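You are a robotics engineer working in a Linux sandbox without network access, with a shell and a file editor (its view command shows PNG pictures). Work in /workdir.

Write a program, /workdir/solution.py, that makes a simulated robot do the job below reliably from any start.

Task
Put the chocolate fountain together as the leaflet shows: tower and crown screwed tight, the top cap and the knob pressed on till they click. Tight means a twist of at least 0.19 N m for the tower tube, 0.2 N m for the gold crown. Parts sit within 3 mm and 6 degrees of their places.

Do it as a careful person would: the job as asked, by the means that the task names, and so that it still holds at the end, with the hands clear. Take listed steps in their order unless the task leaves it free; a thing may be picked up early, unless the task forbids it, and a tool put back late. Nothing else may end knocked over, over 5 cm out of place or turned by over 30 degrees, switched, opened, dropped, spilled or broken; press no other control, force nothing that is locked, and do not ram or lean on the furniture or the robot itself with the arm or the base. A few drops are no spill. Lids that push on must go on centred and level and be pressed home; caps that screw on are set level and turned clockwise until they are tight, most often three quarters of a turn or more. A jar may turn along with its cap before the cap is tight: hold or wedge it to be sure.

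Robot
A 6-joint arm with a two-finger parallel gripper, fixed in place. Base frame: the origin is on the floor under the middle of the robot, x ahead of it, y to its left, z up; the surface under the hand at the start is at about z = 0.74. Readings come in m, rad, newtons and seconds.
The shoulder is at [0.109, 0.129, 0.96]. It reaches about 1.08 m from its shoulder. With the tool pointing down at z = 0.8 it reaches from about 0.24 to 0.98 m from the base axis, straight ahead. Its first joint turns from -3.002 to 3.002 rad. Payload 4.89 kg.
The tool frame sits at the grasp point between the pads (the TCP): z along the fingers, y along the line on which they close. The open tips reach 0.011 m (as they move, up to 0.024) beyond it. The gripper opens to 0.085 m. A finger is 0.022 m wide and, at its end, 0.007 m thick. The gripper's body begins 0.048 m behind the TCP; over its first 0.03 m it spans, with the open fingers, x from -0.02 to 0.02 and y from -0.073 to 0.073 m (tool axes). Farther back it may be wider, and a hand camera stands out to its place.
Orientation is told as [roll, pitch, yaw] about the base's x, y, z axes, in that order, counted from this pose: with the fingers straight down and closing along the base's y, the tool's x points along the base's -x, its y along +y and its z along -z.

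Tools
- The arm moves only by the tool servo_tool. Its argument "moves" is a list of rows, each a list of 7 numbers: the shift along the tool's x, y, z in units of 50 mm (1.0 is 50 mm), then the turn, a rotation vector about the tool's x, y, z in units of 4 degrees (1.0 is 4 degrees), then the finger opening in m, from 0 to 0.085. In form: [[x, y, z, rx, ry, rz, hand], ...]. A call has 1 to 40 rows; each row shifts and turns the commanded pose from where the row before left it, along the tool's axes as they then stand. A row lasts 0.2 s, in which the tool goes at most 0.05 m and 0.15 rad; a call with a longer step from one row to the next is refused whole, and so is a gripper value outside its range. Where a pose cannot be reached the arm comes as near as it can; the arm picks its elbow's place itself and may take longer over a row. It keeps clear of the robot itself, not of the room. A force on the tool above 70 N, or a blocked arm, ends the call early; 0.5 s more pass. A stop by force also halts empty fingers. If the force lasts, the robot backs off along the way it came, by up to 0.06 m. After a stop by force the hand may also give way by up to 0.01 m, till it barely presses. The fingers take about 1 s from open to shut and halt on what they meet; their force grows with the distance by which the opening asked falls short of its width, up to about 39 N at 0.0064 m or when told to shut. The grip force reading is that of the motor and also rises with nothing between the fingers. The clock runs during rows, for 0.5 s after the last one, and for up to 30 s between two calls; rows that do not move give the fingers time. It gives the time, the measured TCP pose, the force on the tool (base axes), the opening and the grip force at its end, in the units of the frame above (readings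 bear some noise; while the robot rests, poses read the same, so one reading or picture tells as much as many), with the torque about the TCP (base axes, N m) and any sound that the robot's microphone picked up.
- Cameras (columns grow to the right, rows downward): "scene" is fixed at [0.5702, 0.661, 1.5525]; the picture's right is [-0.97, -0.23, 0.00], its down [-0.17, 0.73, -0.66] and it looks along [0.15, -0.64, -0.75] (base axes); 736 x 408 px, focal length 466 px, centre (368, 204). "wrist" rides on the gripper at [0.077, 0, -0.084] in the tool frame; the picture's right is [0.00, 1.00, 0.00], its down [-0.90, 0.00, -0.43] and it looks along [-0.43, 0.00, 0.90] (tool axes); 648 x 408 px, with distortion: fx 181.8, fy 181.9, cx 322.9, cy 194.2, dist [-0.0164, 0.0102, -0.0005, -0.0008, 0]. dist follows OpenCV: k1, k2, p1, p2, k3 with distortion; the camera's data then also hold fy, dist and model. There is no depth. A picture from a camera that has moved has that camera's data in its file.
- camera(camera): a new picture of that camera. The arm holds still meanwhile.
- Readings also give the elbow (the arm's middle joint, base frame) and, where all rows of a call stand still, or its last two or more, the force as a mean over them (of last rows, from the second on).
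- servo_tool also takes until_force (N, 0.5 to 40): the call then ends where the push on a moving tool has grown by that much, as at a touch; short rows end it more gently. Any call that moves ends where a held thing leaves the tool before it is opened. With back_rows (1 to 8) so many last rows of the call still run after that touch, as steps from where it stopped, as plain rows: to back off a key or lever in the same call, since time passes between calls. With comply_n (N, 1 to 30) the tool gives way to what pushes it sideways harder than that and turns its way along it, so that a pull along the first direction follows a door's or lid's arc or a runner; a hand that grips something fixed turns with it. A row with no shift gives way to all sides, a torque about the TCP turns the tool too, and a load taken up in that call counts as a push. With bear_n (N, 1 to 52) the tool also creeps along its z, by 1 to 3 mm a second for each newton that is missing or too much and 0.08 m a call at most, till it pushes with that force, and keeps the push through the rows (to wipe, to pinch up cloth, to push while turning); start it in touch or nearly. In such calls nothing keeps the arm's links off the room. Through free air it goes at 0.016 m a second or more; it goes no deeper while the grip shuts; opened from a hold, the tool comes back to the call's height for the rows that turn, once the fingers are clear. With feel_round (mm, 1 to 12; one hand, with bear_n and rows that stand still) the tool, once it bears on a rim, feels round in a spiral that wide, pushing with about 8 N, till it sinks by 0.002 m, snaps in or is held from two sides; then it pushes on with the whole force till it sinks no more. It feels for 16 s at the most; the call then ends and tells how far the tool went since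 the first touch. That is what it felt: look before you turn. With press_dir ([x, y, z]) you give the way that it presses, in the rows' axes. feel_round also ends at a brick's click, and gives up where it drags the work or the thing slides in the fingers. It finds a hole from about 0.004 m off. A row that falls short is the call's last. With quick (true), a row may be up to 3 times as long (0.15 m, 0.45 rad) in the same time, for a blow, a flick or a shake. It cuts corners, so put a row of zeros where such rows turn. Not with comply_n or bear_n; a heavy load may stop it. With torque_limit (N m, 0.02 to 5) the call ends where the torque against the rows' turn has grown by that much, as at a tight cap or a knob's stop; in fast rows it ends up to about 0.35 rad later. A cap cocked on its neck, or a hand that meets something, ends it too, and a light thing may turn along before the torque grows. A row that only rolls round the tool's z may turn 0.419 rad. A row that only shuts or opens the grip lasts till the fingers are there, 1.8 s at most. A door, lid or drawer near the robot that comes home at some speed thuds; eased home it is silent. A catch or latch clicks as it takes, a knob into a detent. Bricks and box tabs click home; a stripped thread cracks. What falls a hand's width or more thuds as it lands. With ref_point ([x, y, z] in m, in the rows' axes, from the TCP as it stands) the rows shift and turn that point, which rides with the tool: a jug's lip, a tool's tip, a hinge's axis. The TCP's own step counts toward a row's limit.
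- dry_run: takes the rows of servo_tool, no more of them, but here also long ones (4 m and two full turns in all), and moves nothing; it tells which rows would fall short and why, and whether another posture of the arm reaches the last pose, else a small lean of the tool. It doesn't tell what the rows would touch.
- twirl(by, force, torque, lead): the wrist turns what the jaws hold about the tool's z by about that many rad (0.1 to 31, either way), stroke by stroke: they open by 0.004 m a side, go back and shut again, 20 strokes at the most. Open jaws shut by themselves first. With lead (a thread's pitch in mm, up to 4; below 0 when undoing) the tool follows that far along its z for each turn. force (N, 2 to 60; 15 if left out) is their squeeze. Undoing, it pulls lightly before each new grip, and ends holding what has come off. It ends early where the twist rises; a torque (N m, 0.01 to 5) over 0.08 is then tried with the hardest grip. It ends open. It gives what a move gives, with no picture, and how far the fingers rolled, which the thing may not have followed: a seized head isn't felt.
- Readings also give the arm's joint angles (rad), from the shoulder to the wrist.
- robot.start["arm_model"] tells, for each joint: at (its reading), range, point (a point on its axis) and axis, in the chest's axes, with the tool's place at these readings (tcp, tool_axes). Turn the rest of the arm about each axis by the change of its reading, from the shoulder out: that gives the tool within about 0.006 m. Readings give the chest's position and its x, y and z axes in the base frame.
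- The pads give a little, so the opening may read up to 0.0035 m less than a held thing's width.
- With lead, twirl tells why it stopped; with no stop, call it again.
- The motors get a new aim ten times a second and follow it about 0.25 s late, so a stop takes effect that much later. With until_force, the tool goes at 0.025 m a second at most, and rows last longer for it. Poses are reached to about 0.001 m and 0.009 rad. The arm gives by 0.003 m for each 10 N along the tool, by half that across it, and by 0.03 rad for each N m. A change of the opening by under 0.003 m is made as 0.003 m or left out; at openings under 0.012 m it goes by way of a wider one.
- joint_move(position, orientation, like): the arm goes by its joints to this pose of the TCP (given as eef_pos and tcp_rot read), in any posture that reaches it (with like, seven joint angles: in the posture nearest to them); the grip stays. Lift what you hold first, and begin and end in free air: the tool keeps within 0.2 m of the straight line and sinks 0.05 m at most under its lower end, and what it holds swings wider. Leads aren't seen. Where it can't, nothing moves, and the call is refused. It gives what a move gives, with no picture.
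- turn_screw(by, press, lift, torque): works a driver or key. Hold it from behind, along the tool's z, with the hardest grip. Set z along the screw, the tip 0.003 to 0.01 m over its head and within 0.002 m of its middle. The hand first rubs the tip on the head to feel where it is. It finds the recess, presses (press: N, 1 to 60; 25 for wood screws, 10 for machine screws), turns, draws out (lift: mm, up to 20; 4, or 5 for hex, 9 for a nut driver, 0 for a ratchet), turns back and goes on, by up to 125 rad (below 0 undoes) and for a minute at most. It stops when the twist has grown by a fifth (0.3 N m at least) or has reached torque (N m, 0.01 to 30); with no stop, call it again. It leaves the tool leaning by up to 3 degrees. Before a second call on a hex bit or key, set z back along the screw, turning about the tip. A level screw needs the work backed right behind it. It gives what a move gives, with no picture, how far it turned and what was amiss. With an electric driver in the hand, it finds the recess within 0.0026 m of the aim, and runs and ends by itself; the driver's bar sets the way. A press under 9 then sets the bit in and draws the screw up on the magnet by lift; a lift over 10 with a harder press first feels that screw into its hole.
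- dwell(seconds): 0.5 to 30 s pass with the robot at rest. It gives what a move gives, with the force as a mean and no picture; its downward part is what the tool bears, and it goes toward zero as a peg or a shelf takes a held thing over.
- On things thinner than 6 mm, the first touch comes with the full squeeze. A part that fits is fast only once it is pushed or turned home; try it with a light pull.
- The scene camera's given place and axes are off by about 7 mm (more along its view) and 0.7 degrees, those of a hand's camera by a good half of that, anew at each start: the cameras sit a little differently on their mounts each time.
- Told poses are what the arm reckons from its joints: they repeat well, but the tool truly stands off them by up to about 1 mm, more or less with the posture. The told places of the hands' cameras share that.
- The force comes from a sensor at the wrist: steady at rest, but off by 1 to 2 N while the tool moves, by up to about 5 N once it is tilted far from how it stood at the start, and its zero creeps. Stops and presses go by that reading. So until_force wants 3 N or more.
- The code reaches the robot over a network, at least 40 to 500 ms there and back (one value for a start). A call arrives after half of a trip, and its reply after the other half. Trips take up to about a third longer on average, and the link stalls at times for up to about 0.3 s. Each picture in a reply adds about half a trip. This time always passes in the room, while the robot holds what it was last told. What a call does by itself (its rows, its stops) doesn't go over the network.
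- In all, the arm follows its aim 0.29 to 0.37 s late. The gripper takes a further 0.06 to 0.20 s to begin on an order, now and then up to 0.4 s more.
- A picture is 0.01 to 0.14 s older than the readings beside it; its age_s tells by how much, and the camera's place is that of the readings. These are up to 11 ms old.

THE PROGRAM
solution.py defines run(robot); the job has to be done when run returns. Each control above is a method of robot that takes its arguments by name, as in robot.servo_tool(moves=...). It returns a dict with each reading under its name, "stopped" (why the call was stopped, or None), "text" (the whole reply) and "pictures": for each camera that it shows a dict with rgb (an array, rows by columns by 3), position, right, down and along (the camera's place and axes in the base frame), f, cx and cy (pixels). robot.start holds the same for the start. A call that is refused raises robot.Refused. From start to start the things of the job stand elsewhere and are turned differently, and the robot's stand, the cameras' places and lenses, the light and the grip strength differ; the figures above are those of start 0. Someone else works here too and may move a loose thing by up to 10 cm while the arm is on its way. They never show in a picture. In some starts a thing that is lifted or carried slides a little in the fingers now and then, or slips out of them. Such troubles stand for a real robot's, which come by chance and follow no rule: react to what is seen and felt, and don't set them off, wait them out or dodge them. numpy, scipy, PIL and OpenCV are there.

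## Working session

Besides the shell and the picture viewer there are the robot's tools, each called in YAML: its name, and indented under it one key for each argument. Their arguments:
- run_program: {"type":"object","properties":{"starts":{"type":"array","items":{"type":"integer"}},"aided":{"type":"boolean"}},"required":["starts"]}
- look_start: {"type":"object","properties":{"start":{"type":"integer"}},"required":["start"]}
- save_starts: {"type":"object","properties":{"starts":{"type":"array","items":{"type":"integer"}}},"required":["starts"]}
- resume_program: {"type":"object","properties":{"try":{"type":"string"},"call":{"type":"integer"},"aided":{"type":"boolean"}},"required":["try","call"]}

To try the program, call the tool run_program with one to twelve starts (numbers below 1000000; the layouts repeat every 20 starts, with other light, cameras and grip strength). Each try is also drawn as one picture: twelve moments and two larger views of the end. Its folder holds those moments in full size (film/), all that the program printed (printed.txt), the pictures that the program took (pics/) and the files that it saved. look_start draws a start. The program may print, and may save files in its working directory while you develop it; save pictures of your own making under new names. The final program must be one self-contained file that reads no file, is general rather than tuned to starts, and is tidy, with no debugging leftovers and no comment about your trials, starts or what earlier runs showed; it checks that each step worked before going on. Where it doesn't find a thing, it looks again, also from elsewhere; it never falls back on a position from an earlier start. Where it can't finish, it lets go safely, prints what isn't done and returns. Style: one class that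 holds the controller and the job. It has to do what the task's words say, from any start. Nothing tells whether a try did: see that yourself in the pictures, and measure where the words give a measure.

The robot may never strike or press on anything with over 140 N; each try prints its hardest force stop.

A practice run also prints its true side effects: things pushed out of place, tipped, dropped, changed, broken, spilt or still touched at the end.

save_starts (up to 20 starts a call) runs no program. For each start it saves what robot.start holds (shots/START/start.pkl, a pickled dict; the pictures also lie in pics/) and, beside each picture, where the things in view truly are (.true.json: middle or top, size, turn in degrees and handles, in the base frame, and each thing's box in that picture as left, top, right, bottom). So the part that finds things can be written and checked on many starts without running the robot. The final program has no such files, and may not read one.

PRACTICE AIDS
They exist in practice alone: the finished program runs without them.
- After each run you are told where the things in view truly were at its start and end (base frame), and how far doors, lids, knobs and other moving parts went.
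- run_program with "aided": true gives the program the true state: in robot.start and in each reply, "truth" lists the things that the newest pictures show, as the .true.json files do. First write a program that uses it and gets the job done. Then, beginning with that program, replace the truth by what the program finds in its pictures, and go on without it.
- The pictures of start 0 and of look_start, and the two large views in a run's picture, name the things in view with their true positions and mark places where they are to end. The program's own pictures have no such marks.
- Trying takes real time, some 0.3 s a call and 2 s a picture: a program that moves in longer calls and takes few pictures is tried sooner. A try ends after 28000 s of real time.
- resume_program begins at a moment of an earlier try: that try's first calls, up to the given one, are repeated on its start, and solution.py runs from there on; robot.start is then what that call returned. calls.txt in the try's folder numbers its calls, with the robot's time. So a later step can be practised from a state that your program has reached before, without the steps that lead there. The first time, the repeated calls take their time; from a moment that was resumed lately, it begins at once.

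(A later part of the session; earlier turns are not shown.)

```bash
cd /workdir; ls; ls dev; cat solution.py; wc -l dev/fountain.py; ls -d tries/* 2>/dev/null | tail -20
```

```text
dev
pics
runs
shots
solution.py
start0
__pycache__
build.py
dropper.py
drops.py
ed.py
fountain.py
fountain_v1.py
fountain_v2.py
fountain_v3.py
fountain_v4.py
fountain_v5.py
hard.py
harness.py
insp.py
lib.py
mix.py
mont.py
off.py
scan.py
see.py
sim.py
st0.pkl
st1.pkl
st10.pkl
st11.pkl
st12.pkl
st13.pkl
st14.pkl
st15.pkl
st16.pkl
st17.pkl
st18.pkl
st19.pkl
st2.pkl
st3.pkl
st4.pkl
st5.pkl
st6.pkl
st7.pkl
st8.pkl
st9.pkl
stub.py
truth.py
vis.py
import sys; sys.path.insert(0,'/workdir/dev')
from harness import run
1869 dev/fountain.py
```

```bash
cd /workdir; cat dev/harness.py; cat dev/build.py; cat dev/scan.py
```

```text
import sys,pickle,time,traceback; sys.path.insert(0,'/workdir/dev')
from fountain import *
KIND={'auger':'auger','tower tube':'tube','pierced guard ring':'guard','large fountain tier':'large tier','middle fountain tier':'middle tier','small fountain tier':'small tier','black spacer':'spacer','gold crown':'crown','white top cap':'cap','red knob':'knob'}
SKIP=('time_s','eef_pos','tcp_rot','contact_force','torque','gripper_width','gripper_force','joint angles','elbow','chest position','chest axes',"joints allow a turn about the tool's z of")
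class Dev(Fountain):
    n=0; verbose=False; truth=None; tag='survey'; calls=0
    def read(s,reply):
        super().read(reply); s.calls+=1
        if reply.get('truth'): s.truth=reply['truth']
        if s.verbose or (reply.get('stopped') and 'as much as was asked' not in reply['stopped'] and 'amount asked' not in reply['stopped']) or 'heard' in reply.get('text','') or 'leant' in reply.get('text','') or 'out of reach' in reply.get('text',''): s.show('>')
    def note(s,t):
        with open('log.txt','a') as f: f.write('%4.0f %s\n'%(s.reply['time_s'],t))
    def show(s,tag=''):
        o=s.reply; extra=[l[:110] for l in o['text'].split('\n') if l.split(':')[0] not in SKIP and not l.startswith(('hardest','stops so'))]+([str(s.joints)] if 'leant' in o['text'] else [])
        s.note('%s %s p%s F%s w%s %s'%(tag,s.tag,o['eef_pos'],o['contact_force'],o['gripper_width'],extra))
    def err(s,b):
        T=[t for t in s.truth or [] if KIND.get(t['name'])==b.kind]
        if not T: return '?'
        t=min(T,key=lambda t:np.linalg.norm(middle(b)-t['centre']))
        return 'err %s tilt %.1f/%d'%(((middle(b)-t['centre'])*1e3).round(1),angle_between(b.rot[:,2],UP)/DEG,t['tilt'])
    def view(s,picture,on_hand):
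        seen=super().view(picture,on_hand); seen.n=s.n
        pic=dict(picture); rgb=pic.pop('rgb')
        cv2.imwrite('v%03d.png'%s.n,rgb[:,:,::-1])
        pickle.dump(dict(pic=pic,on_hand=on_hand,pos=s.pos,rot=s.rot,width=s.width,joints=s.joints,truth=s.reply.get('truth'),tag=s.tag,mount=s.mount.copy(),balance=s.balance,time=s.reply['time_s'],done=list(s.done),table=s.table,
            things={k:(b.kind,b.pos,b.rot) for k,b in s.things.items()},held=s.held and (s.held.kind,s.held.pos,s.held.rot)),open('v%03d.pkl'%s.n,'wb'))
        s.n+=1
        return seen
    def load(s):
        import os; n=int(os.getcwd().split('start')[-1])%20
        st=pickle.load(open(f'/workdir/dev/st{n}.pkl','rb')); s.mount=st['mount']; s.balance=st['balance']
        s.things={k:thing(*b) for k,b in st['things'].items()}; s.table=s.floor=s.things['bowl'].pos[2]; s.homes={n:s.things[n].pos.copy() for n in EDGES}
    def restore(s,f):
        D=pickle.load(open('/workdir/runs/'+f+'.pkl','rb')); s.mount=D['mount']; s.balance=D['balance']; s.done=D['done']; s.table=s.floor=D['table']
        s.things={k:thing(*b) for k,b in D['things'].items()}; s.homes={n:s.things[n].pos.copy() for n in EDGES}
        for k in PARTS:
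            if k in s.things: s.things[k].merit=0.5
        s.held=D['held'] and thing(*D['held']); s.opening=0.0 if s.held else min(s.width,OPEN); s.n=200
    def survey(s):
        super().survey(); s.note('SURVEY table %.4f mount %s '%(s.table,(s.mount*1e3).round(1))+'; '.join('%s %.2f %s'%(n,s.things[n].merit,s.err(s.things[n])) for n in PARTS))
    def inspect(s,name,guess):
        s.tag='locate '+name; b=super().inspect(name,guess)
        s.note('%s v%d inspect S%.2f trust %.2f %s'%(name.upper(),s.n-1,b.score,b.trust,s.err(b))); return b
    def pick_up(s,name):
        s.tag='pick '+name; s.plan=None; p=super().pick_up(name); q=s.plan
        s.note(('picked' if p else 'NOT PICKED')+(' lean %.0f w %.4f fall %.0f c%.1f%s slack %g'%(q.hold.lean/DEG,s.width,q.fall*1e3,q.cost,' PARKS'*q.parks,s.slack) if q else '')); s.tag='carry '+name; return p
    def put_on(s,name,plan):
        r=super().put_on(name,plan)
        if not r: s.note('NOT PUT ON')
        return r
    def park(s,name,plan):
        s.note('PARK '+name); super().park(name,plan)
    def lose(s,name):
        s.note('SLIPPED %s at %s'%(name,((middle(s.in_hand())-s.things['bowl'].pos)@s.things['control box'].rot*1e3).round())); print('slipped',name); super().lose(name)
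    def confirm(s,name):
        s.tag='confirm '+name; r=super().confirm(name)
        if not r: s.note('NOT CONFIRMED')
        return r
    def travel(s,goal,opening=None):
        r=super().travel(goal,opening)
        if not r: s.note('TRAVEL FAILED '+s.tag)
        return r
def run(robot):
    F=Dev(robot)
    try: F.work()
    except Exception: F.note(traceback.format_exc()); print(traceback.format_exc()[-400:])
    print('done',len(F.done),'t',F.reply['time_s'])
import re,sys
out=[]
for l in open('/workdir/dev/fountain.py'):
    t=l.strip()
    if t.startswith('self.note(') or re.match(r'if .*: self\.note\(',t) or t in('self.plan = plan',"self.tag = 'box'") or t.endswith('#dev'): continue
    out.append(l)
s=''.join(out); assert 'self.note' not in s and 'self.err' not in s
compile(s,'solution.py','exec'); open('/workdir/solution.py','w').write(s); print(len(out),'lines; longest',max(map(len,out)))
import sys,re,glob
for d in sorted(sum((glob.glob('/workdir/runs/'+p+'*') for p in sys.argv[1:]),[])):
    print('==',d.split('/')[-1]); cur=''
    for l in open(d+'/log.txt'):
        l=l.rstrip(); t=l[5:]
        m=re.match(r'([A-Z ]+) v\d+ inspect S(\S+) trust (\S+) err \[(.*)\]',t)
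        if m:
            cur=m[1].lower(); e=max(abs(float(x)) for x in m[4].split())
            if (float(m[3])>=1 and e>1.5) or (float(m[3])<1.2 and e<4): print(l)
            continue
        m=re.match(r'standoff (\S+) of (\S+)',t)
        if m:
            if float(m[1])<0.5*float(m[2]): print(l,cur)
            continue
        m=re.match(r'picked lean (\S+) w \S+ fall (\S+) c(\S+)( PARKS)? slack (\S+)',t)
        if m:
            if float(m[2])>30 or float(m[3])>6 or m[4] or float(m[5]): print(l,cur)
            continue
        m=re.match(r'kept (\S+) err \[(.*?)\] tilt (\S+)/(\d+) slid (\S+) x(\S+) err \[(.*?)\] tilt (\S+)/',t)
        if m:
            slid=float(m[6])>0; e=max(abs(float(x)) for x in m[7 if slid else 2].split())
            if e>1.6 or slid or abs(float(m[8 if slid else 3])-float(m[4]))>3: print(l,cur)
            continue
        m=re.match(r'bowl (\S+) n (\d+) moved \[(.*)\]',t)
        if m:
            if int(m[2])>=60 and (float(m[1])<0.25 or max(abs(float(x)) for x in m[3].split()[:2])>2): print(l,cur)
            continue
        m=re.match(r'confirm (\S+) at (\S+), high (\S+)',t)
        if m:
            if float(m[3])>1.15*float(m[1]) or float(m[1])<0.15: print(l,cur)
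            continue
        m=re.match(r'screwed True by (\S+)',t)
        if m:
            if not 4<float(m[1])<6.5: print(l,cur)
            continue
        m=re.match(r'twists \[(.*)\]',t)
        if m:
            if not 0.26<float(m[1].split()[-1])<0.4: print(l,cur)
            continue
        m=re.match(r'pin (\S+)',t)
        if m:
            if float(m[1])<0.45: print(l)
            continue
        if t.startswith('SURVEY'):
            for p in t.split('; '):
                m=re.search(r'([a-z ]+) (\d\.\d\d) err \[(.*)\]',p)
                if m and max(abs(float(x)) for x in m[3].split())>4: print('  survey',m[1],m[2],m[3])
            continue
        if t.startswith('scene bowl') or ('heard' in t and 'snap' in t) or re.match(r'key \S+ short',t): continue
        print(l[:170])
```

```bash
cd /workdir; sed -n 1,620p dev/fountain.py
```

```text
"""Puts the chocolate fountain together.

Everything is found by matching wire models to the edges in the pictures. Grasps, views and
routes are chosen from many candidates with a model of the arm and of what stands around.
Lengths are in metres, except in the tables of shapes, which are in millimetres.
"""
from contextlib import suppress
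from itertools import product
from types import SimpleNamespace as Record

import cv2
import numpy as np
from scipy.spatial.transform import Rotation, Slerp

MM = 0.001
DEG = np.pi / 180
UP = np.array([0.0, 0.0, 1.0])
DOWNWARD = np.diag([-1.0, 1.0, -1.0])

# The job
TABLE = 0.74
WORK_AREA = (0.26, 0.5)     # half sizes of the rectangle round the base that is searched first
RIM = 0.098                 # height of the bowl
KNOB_OFFSET = 0.128         # from the tower's axis to the knob's
PITCH = 0.003               # of both threads
LEAD = 0.021                # of the auger's flight
TIGHT = 0.27                # N m, safely above what is asked for either thread
STANDOFF = 0.05             # length of the straight way in and out at a grasp
HOVER = 0.014               # gap under a part that waits over its place

# The robot
OPEN = 0.085
NIP = 0.022                 # opening with which the fingers go round a thin edge
HALF_PAD = 0.011
LENS = np.array([0.077, 0.0, -0.084])
ARM_FOOT = np.array([0.06, 0.0])
UPPER_ARM, FOREARM, WRIST_SIDE, WRIST_AHEAD, TOOL = 0.425, 0.392, 0.134, 0.1, 0.242
JOINT_LOW = np.array([-2.9, -1.6, 0.2, -1.1, 0.45, -2.98])
JOINT_HIGH = np.array([2.9, 1.9, 2.7, 4.7, 2.7, 2.98])

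# How far a fit may shift and turn a thing, along and about x, y and z
STANDING = [0.01, 0.01, 0.002, 1e-4, 1e-4, 0.05]
LOOSE = [0.01, 0.01, 0.006, 0.2, 0.2, 0.2]

# Cell size and margin of the tables of distances
CELL = 0.5 * MM
APRON = 60 * MM

# How many poses are worked on at once
BATCH = 600


def batches(count, size=BATCH):
    """Slices that cut so many items into batches."""
    return [slice(first, first + size) for first in range(0, count, size)]


def unit(v):
    return v / np.maximum(np.linalg.norm(v, axis=-1, keepdims=True), 1e-12)


def turn(vector):
    """Rotation matrices for rotation vectors of any leading shape."""
    vector = np.asarray(vector, float)
    return Rotation.from_rotvec(vector.reshape(-1, 3)).as_matrix().reshape(vector.shape + (3,))


def about(axis, angle):
    """Rotation matrices for turns about the x, y or z axis."""
    return turn(np.multiply.outer(angle, np.eye(3)['xyz'.index(axis)]))


def ramp(value, zero, one):
    """Rises from 0 to 1 between two values."""
    return np.clip((value - zero) / (one - zero), 0, 1)


def angle_between(a, b):
    return np.arccos(np.clip(np.sum(unit(a) * unit(b), -1), -1, 1))


def distance_table(outlines):
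    """For a drawing of polygons: its lowest corner, the signed distance in each cell and the top of each column."""
    low = np.min(outlines, (0, 1)) - APRON
    size = np.ceil((np.max(outlines, (0, 1)) + APRON - low) / CELL).astype(int)
    solid = np.zeros(size[::-1], np.uint8)
    for outline in outlines:
        cv2.fillPoly(solid, [np.round((outline - low) / CELL).astype(np.int32)], 1)
    inside = cv2.distanceTransform(solid, cv2.DIST_L2, 5)
    outside = cv2.distanceTransform(1 - solid, cv2.DIST_L2, 5)
    tops = np.where(solid.any(0), low[1] + (len(solid) - 1 - solid[::-1].argmax(0)) * CELL, -1)
    return low, (outside - np.maximum(inside - 1, 0)) * CELL, tops


def wire_model(rims, faint, walls, lines):
    """Points and tangents along edges, how many of the first are plain to see, and strips along walls."""
    points, tangents, strips = [np.zeros((0, 3))], [np.zeros((0, 3))], [np.zeros((0, 4))]
    for radius, height in (*rims, *faint):
        a = np.linspace(0, 2 * np.pi, int(14 + radius * 0.9), endpoint=False)
        points.append(np.c_[radius * np.cos(a), radius * np.sin(a), height + 0 * a] * MM)
        tangents.append(np.c_[-np.sin(a), np.cos(a), 0 * a])
    for a, b in np.array(lines, float).reshape(-1, 2, 3):
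        n = int(np.clip(np.linalg.norm(b - a) / 5, 3, 24))
        points.append((a + np.outer(np.arange(n) + 0.5, b - a) / n) * MM)
        tangents.append(np.tile(unit(b - a), (n, 1)))
    for chain in walls:
        for a, b in zip(np.array(chain[:-1], float), np.array(chain[1:], float)):
            n = int(np.ceil(np.linalg.norm(b - a) / 5))
            strips.append(np.c_[(a + np.outer(np.arange(n) + 0.5, b - a) / n) * MM, np.tile(unit(b - a), (n, 1))])
    plain = sum(map(len, points[:len(points) - len(faint)]))
    return np.vstack(points), np.vstack(tangents), plain, np.vstack(strips)


def shape(section, half_width=0, rims=(), faint=(), walls=(), lines=(), colour=None, spots=()):
    """A body: its section is turned about z, or drawn out along y by half_width each way.

    rims and faint are circles (radius, height), walls are chains of (radius, height) that give
    silhouettes, lines are straight edges, and spots are points that have the body's colour.
    """
    section, half_width = np.array(section, float) * MM, half_width * MM
    outlines = [section] if half_width else [section, section * [-1, 1]]
    chain = np.vstack([np.linspace(a, b, 1 + int(np.linalg.norm(b - a) / 0.02), endpoint=False)
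                       for a, b in zip(section, np.roll(section, -1, 0))])
    skin = np.insert(chain, 1, 0, axis=1)
    if half_width:
        skin = skin + np.linspace(-half_width, half_width, 8)[:, None, None] * [0, 1, 0]
    else:
        skin = skin[skin[:, 0] >= section[:, 0].max() / 3] @ about('z', np.arange(12) * np.pi / 6)
    centre = (np.min(outlines, (0, 1)) + np.max(outlines, (0, 1))) / 2
    form = Record(half_width=half_width, radius=section[:, 0].max(), height=section[:, 1].max(),
                  middle=np.array([centre[0], 0, centre[1]]), skin=skin.reshape(-1, 3),
                  reach=np.hypot(np.linalg.norm(section - centre, axis=1).max(), half_width),
                  colour=colour, spots=np.reshape(spots, (-1, 3)) * MM)
    form.low, form.distances, form.tops = distance_table(outlines)
    form.points, form.tangents, form.plain, form.strips = wire_model(rims, faint, walls, lines)
    return form


def around(radius, height, count=10):
    """Points on a level circle."""
    return [(radius * np.cos(a), radius * np.sin(a), height) for a in np.arange(count) * 2 * np.pi / count]


def loop(*corners):
    """The sides of a polygon."""
    return [(a, b) for a, b in zip(corners, corners[1:] + corners[:1])]


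def ring(bore, radius, height, colour):
    """The shape of a plain ring."""
    return shape([(bore, 0), (radius, 0), (radius, height), (bore, height)],
                 rims=[(bore, height), (radius, height)], faint=[(bore, 0), (radius, 0)],
                 walls=[[(radius, 0), (radius, height)]],
                 colour=colour, spots=around((bore + radius) / 2, height * 0.7))


def tier(radius):
    """The shape of a tier: a dome with a hub on top."""
    dome = [(21.7 + (radius - 21.7) * r, h) for r, h in ((1, 1.3), (0.9, 8), (0.66, 15.5), (0.35, 20), (0, 22))]
    underside = [(17.25, 14), (19, 11), (radius - 15, 8), (radius - 3, 0), (radius, 0)]
    return shape(dome + [(21.7, 34), (17.25, 34)] + underside,
                 rims=[(17.25, 34), (21.7, 34), (radius, 1.3)], faint=[(21.7, 22), (19, 11)],
                 walls=[dome + [(21.7, 34)]], colour='grey', spots=around(*dome[3]))


def board(length, width):
    """The shape of a board on which parts are laid out."""
    x, y = length / 2, width / 2
    return shape([(-x, 0), (x, 0), (x, 8), (-x, 8)], y, lines=loop((-x, -y, 8), (x, -y, 8), (x, y, 8), (-x, y, 8)),
                 colour='blue', spots=list(product((8 - x, 0, x - 8), (8 - y, 0, y - 8), (8,))))


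FLIGHT = [(12 * np.sin(2 * np.pi * t), -12 * np.cos(2 * np.pi * t), 17.7 + 21 * t) for t in np.linspace(0, 7, 71)]
SHAPES = {
    'bowl': shape([(0, 0), (72, 0), (72, 50), (95.8, 96), (95.8, 98), (89, 98), (66, 60), (20.85, 60),
                   (20.85, 74), (18.4, 74), (18.4, 62), (0, 62)], rims=[(95.8, 98), (89, 98)]),
    'control box': shape([(-152, 0), (-60, 0), (-60, 32), (-152, 32)], 32,
                         lines=loop((-92, -32, 32), (-152, -32, 32), (-152, 32, 32), (-92, 32, 32))[:3],
                         colour='black', spots=list(product((-144, -132, -120), (-24, -12, 12, 24), (32,)))),
    'leaflet': shape([(0, 0), (193, 0), (145, 263), (142, 265)], 210,
                     lines=loop((0, -210, 1), (142, -210, 265), (142, 210, 265), (0, 210, 1)), colour='white',
                     spots=[(142 * k, y, 265 * k) for k in (0.04, 0.35, 0.65, 0.96) for y in range(-200, 201, 100)]),
    'tier board': board(240, 220),
    'peg board': board(220, 200),
    'peg': shape([(0, 0), (13, 0), (13, 16), (0, 16)]),
    'pin': shape([(0, 0), (3, 0), (3, 9), (0, 9)], rims=[(3, 9)], faint=[(3, 0)], walls=[[(3, 0), (3, 9)]]),
    'auger': shape([(0, 0), (11.8, 0), (11.8, 165), (4, 166), (3, 178), (0, 178)], rims=[(11.7, 0), (11.7, 16.5)],
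                   lines=list(zip(FLIGHT, FLIGHT[1:])), walls=[[(11.7, 0), (11.7, 16.5)], [(3.8, 166), (3.4, 176)]],
                   colour='grey', spots=[(0, 0, h) for h in range(8, 170, 16)]),
    'tube': shape([(13.25, 0), (17, 0), (17, 54), (20.3, 54), (20.3, 58), (17, 58), (17, 169), (15, 172),
                   (13.25, 172)],
                  rims=[(16.8, 169.5), (20.3, 54), (20.3, 58), (16.8, 0.3)], faint=[(13.25, 172), (13.25, 0)],
                  walls=[[(16.9, 0), (16.9, 54)], [(16.9, 58), (16.9, 169)]],
                  colour='grey', spots=[(0, 0, h) for h in range(6, 172, 16)]),
    'guard': ring(21.7, 25.1, 26, None),
    'spacer': ring(17.45, 20.7, 22, 'black'),
    'large tier': tier(65.75),
    'middle tier': tier(53.8),
    'small tier': tier(42.1),
    'crown': shape([(17.5, 0), (22.3, 0), (22.3, 22), (25.9, 22), (25.9, 26), (13.8, 26), (13.8, 16), (17.5, 16)],
                   rims=[(25.9, 26), (13.8, 26)], faint=[(22.3, 0), (13.8, 16)], walls=[[(22.3, 0), (22.3, 22)]],
                   colour='gold', spots=around(20, 24)),
    'cap': shape([(0, 6), (10, 6), (10, 0), (12, 0), (12, 7), (18.2, 7), (18.2, 9.5), (7.6, 9.5), (7.6, 25.5),
                  (0, 25.5)],
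                 rims=[(18.2, 9.2)], faint=[(7.6, 25.3), (10.25, 9.5), (12, 0), (10, 0), (18.2, 7)],
                 walls=[[(7.6, 10), (7.6, 25)], [(12, 0), (12, 7)]],
                 colour='white', spots=around(14.5, 10) + around(3, 26, 3)),
    'knob': shape([(0, 0), (13.8, 0), (13.1, 16.5), (11.5, 18.5), (0, 18.5)], rims=[(11.5, 18.5), (13.8, 0)],
                  faint=[(13.1, 16.5)], walls=[[(13.8, 0), (13.1, 16.5)]], colour='red', spots=around(8, 12)),
}


def part(kind, grips, seat, caught, mouth, sure, tilts):
    """How a part is handled.

    Each of its grips gives the radius that is pinched, the height of the pads' lowest edge and a cost.
    Over the base's foot, it first meets its place at the height mouth, has entered at caught and ends at
    seat. A close fit that scores sure or more is believed. It may rest at the given tilts, the usual one first.
    """
    return Record(kind=kind, grips=np.array(grips) * [MM, MM, 1], seat=seat * MM, caught=(caught - seat) * MM,
                  mouth=mouth * MM, sure=sure, tilts=np.array(tilts) * DEG)


TUBE_GRIPS = [(17, low, 0) for low in range(137, 64, -12)] + [(17, 149, 0.5), (17, 26, 1), (17, 4, 1)]
# In the leaflet's order
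PARTS = {
    'auger': part('auger', [(12, 135, 0), (12, 100, 1), (12, 60, 1), (12, 20, 1)], 62, 68, 78, 0.28, (90, 73)),
    'tube': part('tube', TUBE_GRIPS, 68, 110, 240, 0.3, (92, 0, 72)),
    'guard': part('guard', [(25, 6, 0), (25, 15, 1)], 62, 67, 240, 0.45, (0, 90)),
    'large tier': part('large tier', [(21.7, 24, 0)], 106, 208, 240, 0.42, (0, 180)),
    'lower spacer': part('spacer', [(20.7, 6, 0), (20.7, 12, 1)], 140, 222, 240, 0.42, (0, 90)),
    'middle tier': part('middle tier', [(21.7, 24, 0)], 148, 208, 240, 0.42, (0, 180)),
    'upper spacer': part('spacer', [(20.7, 6, 0), (20.7, 12, 1)], 182, 222, 240, 0.42, (0, 90)),
    'small tier': part('small tier', [(21.7, 24, 0)], 190, 208, 240, 0.42, (0, 180)),
    'crown': part('crown', [(25.9, 11, 0), (25.9, 18, 1), (22.3, -10, 2)], 230, 234, 240, 0.42, (0, 75, 180)),
    'cap': part('cap', [(7.6, 12, 0), (7.6, 17, 1), (18.2, -3, 1)], 246, 253, 250, 0.38, (0, 120, 180)),
    'knob': part('knob', [(13.8, 5, 0), (13.8, 10, 1), (13.8, -15, 2)], 33, 39, 46, 0.38, (0, 88, 180)),
}
RINGS = list(PARTS)[2:8]
SCREWED = ('tube', 'crown')
PRESSED = ('cap', 'knob')
BASE = ['bowl', 'control box']
BOARDS = ['tier board', 'peg board']
# How much lower than its seat a part ends once it is screwed or pressed home
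SINK = {'tube': 0.006, 'crown': 0.006, 'cap': 0.002, 'knob': 0.002}
# The board that has a long part's peg, and the peg's place on it
PEGS = {'auger': ('tier board', [0.06, -0.075, 0.008]), 'tube': ('peg board', [0.06, 0.063, 0.008])}
# Where the things that can be slid aside are pinched
EDGES = {'leaflet': [0.141, 0, 0.26], 'bowl': [0.089, 0, 0.092]}
ODD_TILTS = np.arange(0, 181, 22.5) * DEG    # for a part that leans on something
SIDES = about('z', np.arange(48) * 7.5 * DEG)
POKES = np.array([(0, 0, 0)] + around(1.6, 0, 6) + around(3.4, 0, 12))[:, :2] * MM


def thing(kind, pos, rot=np.eye(3)):
    """A body of some shape with its foot at pos."""
    return Record(kind=kind, shape=SHAPES[kind], pos=np.array(pos, float), rot=np.array(rot, float))


def middle(body):
    return body.pos + body.rot @ body.shape.middle


def surface(body):
    """Points all over a thing."""
    return body.pos + body.shape.skin @ body.rot.T


def flipped(body):
    """A thing turned end for end."""
    return thing(body.kind, 2 * middle(body) - body.pos, body.rot @ about('x', np.pi))


def distance(body, points):
    """Signed distances from points to a thing."""
    form, local = body.shape, (points - body.pos) @ body.rot
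    across = local[..., 0] if form.half_width else np.hypot(local[..., 0], local[..., 1])
    u, v = (across - form.low[0]) / CELL, (local[..., 2] - form.low[1]) / CELL
    rows, columns = form.distances.shape
    column, row = np.clip(u + 0.5, 0, columns - 1).astype(int), np.clip(v + 0.5, 0, rows - 1).astype(int)
    flat, beyond = form.distances[row, column], np.hypot(u - column, v - row) * CELL
    flat = np.where(beyond > CELL, np.hypot(flat, beyond), flat)
    if not form.half_width:
        return flat
    side = np.abs(local[..., 1]) - form.half_width
    return np.where((flat > 0) & (side > 0), np.hypot(flat, side), np.maximum(flat, side))


def vacant(places, bodies):
    """Whether places lie outside the footprints of the short ones among some things."""
    free = np.ones(np.shape(places)[:-1], bool)
    for body in bodies:
        if body.kind not in PEGS:
            free &= np.linalg.norm((places - middle(body))[..., :2], axis=-1) > 0.8 * body.shape.radius
    return free


def upright(rot):
    """The nearest turn at which a thing's axis points up."""
    return turn(unit(np.cross(rot[:, 2], UP)) * angle_between(rot[:, 2], UP)) @ rot
< truncated lines 301-361 >
...     # how often the robot has been stopped by something that it did not expect
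        self.read(robot.start)

    # ------------------------------------------------------------------ arm model

    def forward(self, q):
        """TCP places and axes, and balls that cover the arm, for joint angles (..., 6)."""
        q = np.asarray(q, float)
        angles = np.moveaxis(q, -1, 0)[..., None]
        out = np.cos(angles[0]) * [1, 0, 0] + np.sin(angles[0]) * [0, 1, 0]
        left = np.cross(UP, out)

        def along(a):
            return np.sin(a) * out + np.cos(a) * UP

        pitch = angles[1] + angles[2] - angles[3]
        ahead = along(pitch + np.pi / 2)
        z = np.cos(angles[4]) * left - np.sin(angles[4]) * along(pitch)
        x = -np.cos(angles[5]) * ahead - np.sin(angles[5]) * np.cross(z, ahead)
        elbow = self.shoulder + UPPER_ARM * along(angles[1])
        wrist = elbow + FOREARM * along(angles[1] + angles[2])
        second = wrist + WRIST_SIDE * left
        third = second + WRIST_AHEAD * ahead
        balls = [(elbow + (self.shoulder - elbow) * k / 10 + side * left, 0.068)
                 for k in range(6) for side in (0.11, 0.17)]
        balls += [(elbow + (wrist - elbow) * k / 12 + 0.007 * left, 0.062 if k < 3 else 0.047) for k in range(13)]
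        balls += [(elbow + 0.138 * left, 0.088), (elbow + 0.03 * left, 0.078)]
        balls += [(wrist + 0.02 * (wrist - elbow) + 0.02 * left, 0.074), (wrist + 0.09 * left, 0.05)]
        balls += [(second + k * ahead, 0.048) for k in (-0.025, 0.015, 0.055)]
        balls += [(third + k * z, 0.048) for k in (-0.025, 0.01)]
        return Record(pos=third + TOOL * z, rot=np.stack([x, np.cross(z, x), z], -1),
                      centres=np.stack([b[0] for b in balls], -2), radii=np.array([b[1] for b in balls]))

    def inverse(self, pos, rot):
        """Joint angles in the elbow-up posture for TCP poses; NaN where there are none."""
        z = rot[..., 2]
        third = pos - TOOL * z - self.shoulder
        with np.errstate(invalid='ignore'):
            span = np.hypot(third[..., 0], third[..., 1])
            q1 = np.arctan2(third[..., 1], third[..., 0]) - np.arcsin(WRIST_SIDE / span)
            out = np.stack([np.cos(q1), np.sin(q1), 0 * q1], -1)
            q5 = np.arccos(np.clip(np.sum(z * np.cross(UP, out), -1), -1, 1))
            pitch = np.arctan2(-np.sum(z * out, -1), -z[..., 2] + 0 * q1)
            ahead = np.cos(pitch)[..., None] * out - np.sin(pitch)[..., None] * UP
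            wrist = third - WRIST_AHEAD * ahead
            a, b = np.sum(wrist * out, -1), wrist[..., 2]
            q3 = np.arccos((a * a + b * b - UPPER_ARM ** 2 - FOREARM ** 2) / (2 * UPPER_ARM * FOREARM))
        q2 = np.arctan2(a, b) - np.arctan2(FOREARM * np.sin(q3), UPPER_ARM + FOREARM * np.cos(q3))
        q6 = np.arctan2(-np.sum(rot[..., 0] * np.cross(z, ahead), -1), -np.sum(rot[..., 0] * ahead, -1))
        return np.stack([q1, q2, q3, q2 + q3 - pitch, q5, q6], -1)

    @staticmethod
    def allowed(q):
        """Whether postures are well inside the joints' ranges and keep the hand off the forearm."""
        pitch = q[..., 1] + q[..., 2] - q[..., 3]
        return np.all((q > JOINT_LOW) & (q < JOINT_HIGH), -1) & (pitch > -2.1) & (pitch < 1.1)

    def gaps(self, q, balls, skip=()):
        """The least gap, up to 5 cm, between the robot and its surroundings in each posture."""
        arm = self.forward(np.reshape(q, (-1, 6)))
        centres = np.concatenate([arm.pos[:, None] + balls[:, :3] @ arm.rot.transpose(0, 2, 1), arm.centres], 1)
        radii = np.concatenate([balls[:, 3], arm.radii])
        bottoms = centres[..., 2] - radii
        least = np.minimum(bottoms.min(1) - self.floor, 0.05)
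        for name, body in self.things.items():
            if name in skip:
                continue
            top = middle(body)[2] + (0.01 if 'board' in name else body.shape.reach)
            posture, ball = np.nonzero(bottoms < top + 0.05)
            spans = np.linalg.norm(centres[posture, ball] - middle(body), axis=1)
            near = spans < body.shape.reach + radii[ball] + 0.05
            posture, ball = posture[near], ball[near]
            np.minimum.at(least, posture, distance(body, centres[posture, ball]) - radii[ball])
        return least.reshape(np.shape(q)[:-1]) + self.slack

    def room(self, pos, rot, balls, skip=()):
        """The gaps at TCP poses; -1 where the arm can't take the pose."""
        q = self.inverse(pos, np.broadcast_to(rot, pos.shape + (3,)))
        gaps, possible = np.full(q.shape[:-1], -1.0), self.allowed(q)
        if possible.any():
            q = q[possible]
            gaps[possible] = np.concatenate([self.gaps(q[some], balls, skip) for some in batches(len(q))])
        return gaps

    def moving_balls(self):
        """Balls on the hand and on what it holds, in the tool frame."""
        if not self.held:
            return hand_balls(self.opening)
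        points = surface(self.held)
        return np.vstack([hand_balls(self.width), np.c_[points, np.full(len(points), 0.002)]])

    # ------------------------------------------------------------------ motion

    def read(self, reply):
        """Takes the readings from a reply."""
        self.reply = reply
        self.pos = np.array(reply['eef_pos'], float)
        self.rot = Rotation.from_euler('xyz', reply['tcp_rot']).as_matrix() @ DOWNWARD
        self.joints = np.delete(np.array(reply['joint angles'], float), 2)
        self.width = float(reply['gripper_width'])
        self.force = np.array(reply['contact_force'], float)
        self.torque = np.array(reply['torque'], float)
        for line in reply.get('text', '').splitlines():
            if line.startswith('heard:'):
                self.clicked = ('snap' in line or 'click' in line or self.clicked) and 'pop' not in line

    def send(self, rows, **options):
        """Runs rows (shift, turn) at the present opening; tells whether all of them ran."""
        moves = np.c_[rows[:, :3] / 0.05, rows[:, 3:] / (4 * DEG), np.full(len(rows), self.opening)].tolist()
        self.read(self.robot.servo_tool(moves=moves, **options))
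        stopped = self.reply['stopped'] or ''
        if self.held and (self.width < 0.006 or 'left the tool' in stopped):
            raise Slipped
        if 'passed its limit' in stopped or 'blocked' in stopped:
            self.bumps += 1
            if self.bumps > 3:
                raise Unfinished('the arm keeps meeting something unseen')
        return not stopped

    def follow(self, pos, rot, step=0.045, swing=0.14, **options):
        """Leads the TCP from where it is through the given poses, easing in and out."""
        pos = np.vstack([self.pos, pos])
        rot = Rotation.from_matrix(np.vstack([self.rot[None], np.reshape(rot, (-1, 3, 3))]))
        shifts, turns = np.linalg.norm(np.diff(pos, axis=0), axis=1), (rot[:-1].inv() * rot[1:]).magnitude()
        marks = np.append(0, np.cumsum(np.maximum(shifts / step, turns / swing) + 1e-6))
        count = int(np.ceil(marks[-1] + (1 if marks[-1] > 0.5 else 0)))
        shares = np.ones(count)
        shares[[0, -1]] = 0.5
        stops = np.minimum(np.append(0, np.cumsum(shares)) / shares.sum(), 1) * marks[-1]
        places = np.stack([np.interp(stops, marks, c) for c in pos.T], 1)
        axes = Slerp(marks, rot)(stops)
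        rows = np.c_[axes[:-1].inv().apply(np.diff(places, axis=0)), (axes[:-1].inv() * axes[1:]).as_rotvec()]
        return all(self.send(rows[i:i + 40], **options) for i in range(0, len(rows), 40))

    def move(self, pos, rot=None, **options):
        """A straight move; tells whether it ran to its end."""
        return self.follow([pos], [self.rot if rot is None else rot], **options)

    def settle(self, pos, rot):
        """Trims the pose until it is the wanted one."""
        for _ in range(3):
            if np.linalg.norm(pos - self.pos) < 0.0005 and Rotation.from_matrix(self.rot.T @ rot).magnitude() < 0.006:
                break
            self.move(pos, rot)

    def detours(self, start, goal):
        """Chains of postures from start to goal: those over the top, the shortest first, and some wilder ones."""
        def raised(q):
            pose = self.forward(q)
            straight = self.inverse(pose.pos + np.outer([0.04, 0.1, 0.18], UP), np.tile(pose.rot, (3, 1, 1)))
            swung = [q + size * np.array(way) for size in (0.08, 0.18, 0.32, 0.5)
                     for way in ((0, -1, 0, -1, 0, 0), (0, -1.5, 0.65, -0.85, 0, 0))]
            return [q, *straight[self.allowed(straight)], *swung]

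        chains = [[start, a, b, goal] for a, b in product(raised(start), raised(goal))]
        chains += [[start, via, via, goal] for share in (0.3, 0.5, 0.7)
                   for via in raised(start + share * (goal - start))]
        chains = np.array(chains)
        lengths = np.linalg.norm(np.diff(self.forward(chains).pos, axis=1), axis=2).sum(1)
        lengths += 0.05 * np.abs(np.diff(chains, axis=1)).sum((1, 2))
        spread = np.outer([0, 1, 1, 0], [0.15, 0.1, 0.15, 0.3, 0.3, 0.5])
        return chains[np.argsort(lengths)], chains + spread * np.random.default_rng(0).normal(size=chains.shape)

    def carries(self, start, goal):
        """Chains of postures that take a held part onto the tower: low over the table, and up beside the bowl."""
        if not self.held or self.held.kind in PEGS:
            return []
        poses, axis, chains = self.forward(np.linspace(start, goal, 4)), self.things['bowl'].pos, []
        offsets = poses.rot @ middle(self.held)
        first, *_, last = poses.pos + offsets - axis
        beside = SHAPES['bowl'].radius + self.held.shape.radius + 0.02
        if np.hypot(*last[:2]) < 0.02 and np.hypot(*first[:2]) > beside:
            for rise, out, swing in product((0.02, 0.05, 0.09), (0, 0.03), (0, 0.5, -0.5)):
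                spot = axis + about('z', swing) @ unit(first * [1, 1, 0]) * (beside + out)
                places = spot + np.outer([first[2] + rise, last[2] + 0.025], UP)
                chains.append(np.vstack([start, self.inverse(places - offsets[1:3], poses.rot[1:3]), goal]))
        return [chain for chain in chains if np.isfinite(chain).all()]

    def route(self, start, goal, balls):
        """Postures that lead from start to goal clear of everything, or None."""
        plain, wild = self.detours(start, goal)
        ends = self.gaps(np.array([start, goal]), balls)
        for margin, growth, chains in ((0.012, 0.1, self.carries(start, goal)), (0.03, 0.15, plain),
                                       (0.012, 0.1, plain), (0.008, 0.04, [*plain, *wild])):
            for chain in chains:
                legs = [np.linspace(a, b, 1 + int(np.ceil(np.abs(b - a) @ [50, 45, 35, 16, 16, 8])))[1:]
                        for a, b in zip(chain, chain[1:])]
                path = np.vstack([start] + legs)
                if len(path) < 2 or not self.allowed(chain[1:] if self.allowed(start) else chain[2:]).all():
                    continue
                way = np.linalg.norm(self.forward(path).pos[:, None] - self.forward(path[[0, -1]]).pos, axis=2)
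                needed = np.minimum(margin, (ends - 0.002 + growth * way).min(1))
                if (self.gaps(path[::4], balls) >= needed[::4]).all() and (self.gaps(path, balls) >= needed).all():
                    return path
        return None

    def travel(self, goal, opening=None):
        """Goes to a posture round all that is in the way; tells whether it got there.

        Empty fingers take the given opening, on the way if there is room for that.
        """
        balls = self.moving_balls()
        if opening is not None and self.gaps(self.joints, hand_balls(opening)) > 0.005:
            self.opening = opening
            balls = np.vstack([balls, hand_balls(opening)]) if self.gaps(goal, balls) > 0.01 else hand_balls(opening)
        if np.abs(goal - self.joints).max() > 0.01:
            path = self.route(self.joints, goal, balls)
            if path is None:
                return False
            poses = self.forward(path[1:])
            arrived = self.follow(poses.pos, poses.rot, step=0.03 if self.held else 0.045)
            if not arrived or np.linalg.norm(self.pos - poses.pos[-1]) > 0.01:
                return False
        if opening is not None and abs(self.width - opening) > 0.003:
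            self.grip(opening)
        return True

    def grip(self, opening):
        """Opens or shuts the fingers and waits for them."""
        self.opening = float(np.clip(opening, 0, OPEN))
        self.send(np.zeros((1, 6)))

    # ------------------------------------------------------------------ pictures

    def view(self, picture, on_hand):
        """A picture without distortion, with its camera's data, its usable pixels and its edges."""
        fx, fy = picture['f'], picture.get('fy', picture['f'])
        lens = np.array([[fx, 0, picture['cx']], [0, fy, picture['cy']], [0, 0, 1]])
        rgb = np.array(picture['rgb'], np.float32)
        free = np.pad(np.ones((rgb.shape[0] - 2, rgb.shape[1] - 2), np.uint8), 1)
        if 'dist' in picture:
            distortion = np.array(picture['dist'], float)
            maps = cv2.initUndistortRectifyMap(lens, distortion, None, lens, rgb.shape[1::-1], cv2.CV_32FC1)
            rgb = cv2.remap(rgb, *maps, cv2.INTER_CUBIC, borderMode=cv2.BORDER_REPLICATE)
            free = cv2.remap(free, *maps, cv2.INTER_NEAREST)
            free[[0, -1]] = free[:, [0, -1]] = 0
        axes = np.array([picture['right'], picture['down'], picture['along']], float).T
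        seen = Record(lens=lens, told_pos=np.array(picture['position'], float), on_hand=on_hand,
                      told_rot=Rotation.from_matrix(axes).as_matrix(), free=free, blurred={})
        if on_hand:
            self.blank_hand(seen)
        seen.free = cv2.erode(seen.free, np.ones((5, 5), np.uint8))
        gain = 160 / np.percentile(rgb[::4, ::4][seen.free[::4, ::4] > 0], 75)
        seen.rgb = cv2.GaussianBlur(rgb, (0, 0), 0.6) * gain
        slope = cv2.Sobel(seen.rgb, -1, 1, 0) / 8 + 1j * cv2.Sobel(seen.rgb, -1, 0, 1) / 8
        doubled = (slope ** 2).sum(2)
        seen.edges = (doubled / (np.abs(doubled) + 40) * seen.free).astype(np.complex64)
        return seen

    def blank_hand(self, seen):
        """Marks the pixels that show the hand itself as unusable."""
        balls, (eye, facing) = hand_balls(min(self.width, OPEN)), self.eye(seen)
        local = (self.pos + balls[:, :3] @ self.rot.T - eye) @ facing
        for (x, y, z), radius in zip(local, balls[:, 3] + 0.0015):
            if z > radius + 0.015:
                centre = (seen.lens @ [x / z, y / z, 1])[:2]
                size = seen.lens[0, 0] * radius * np.hypot(z, np.hypot(x, y) / 2) / z ** 2
                cv2.circle(seen.free, tuple(map(int, centre.round())), int(size), 0, -1)

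    def look(self, camera='wrist'):
```

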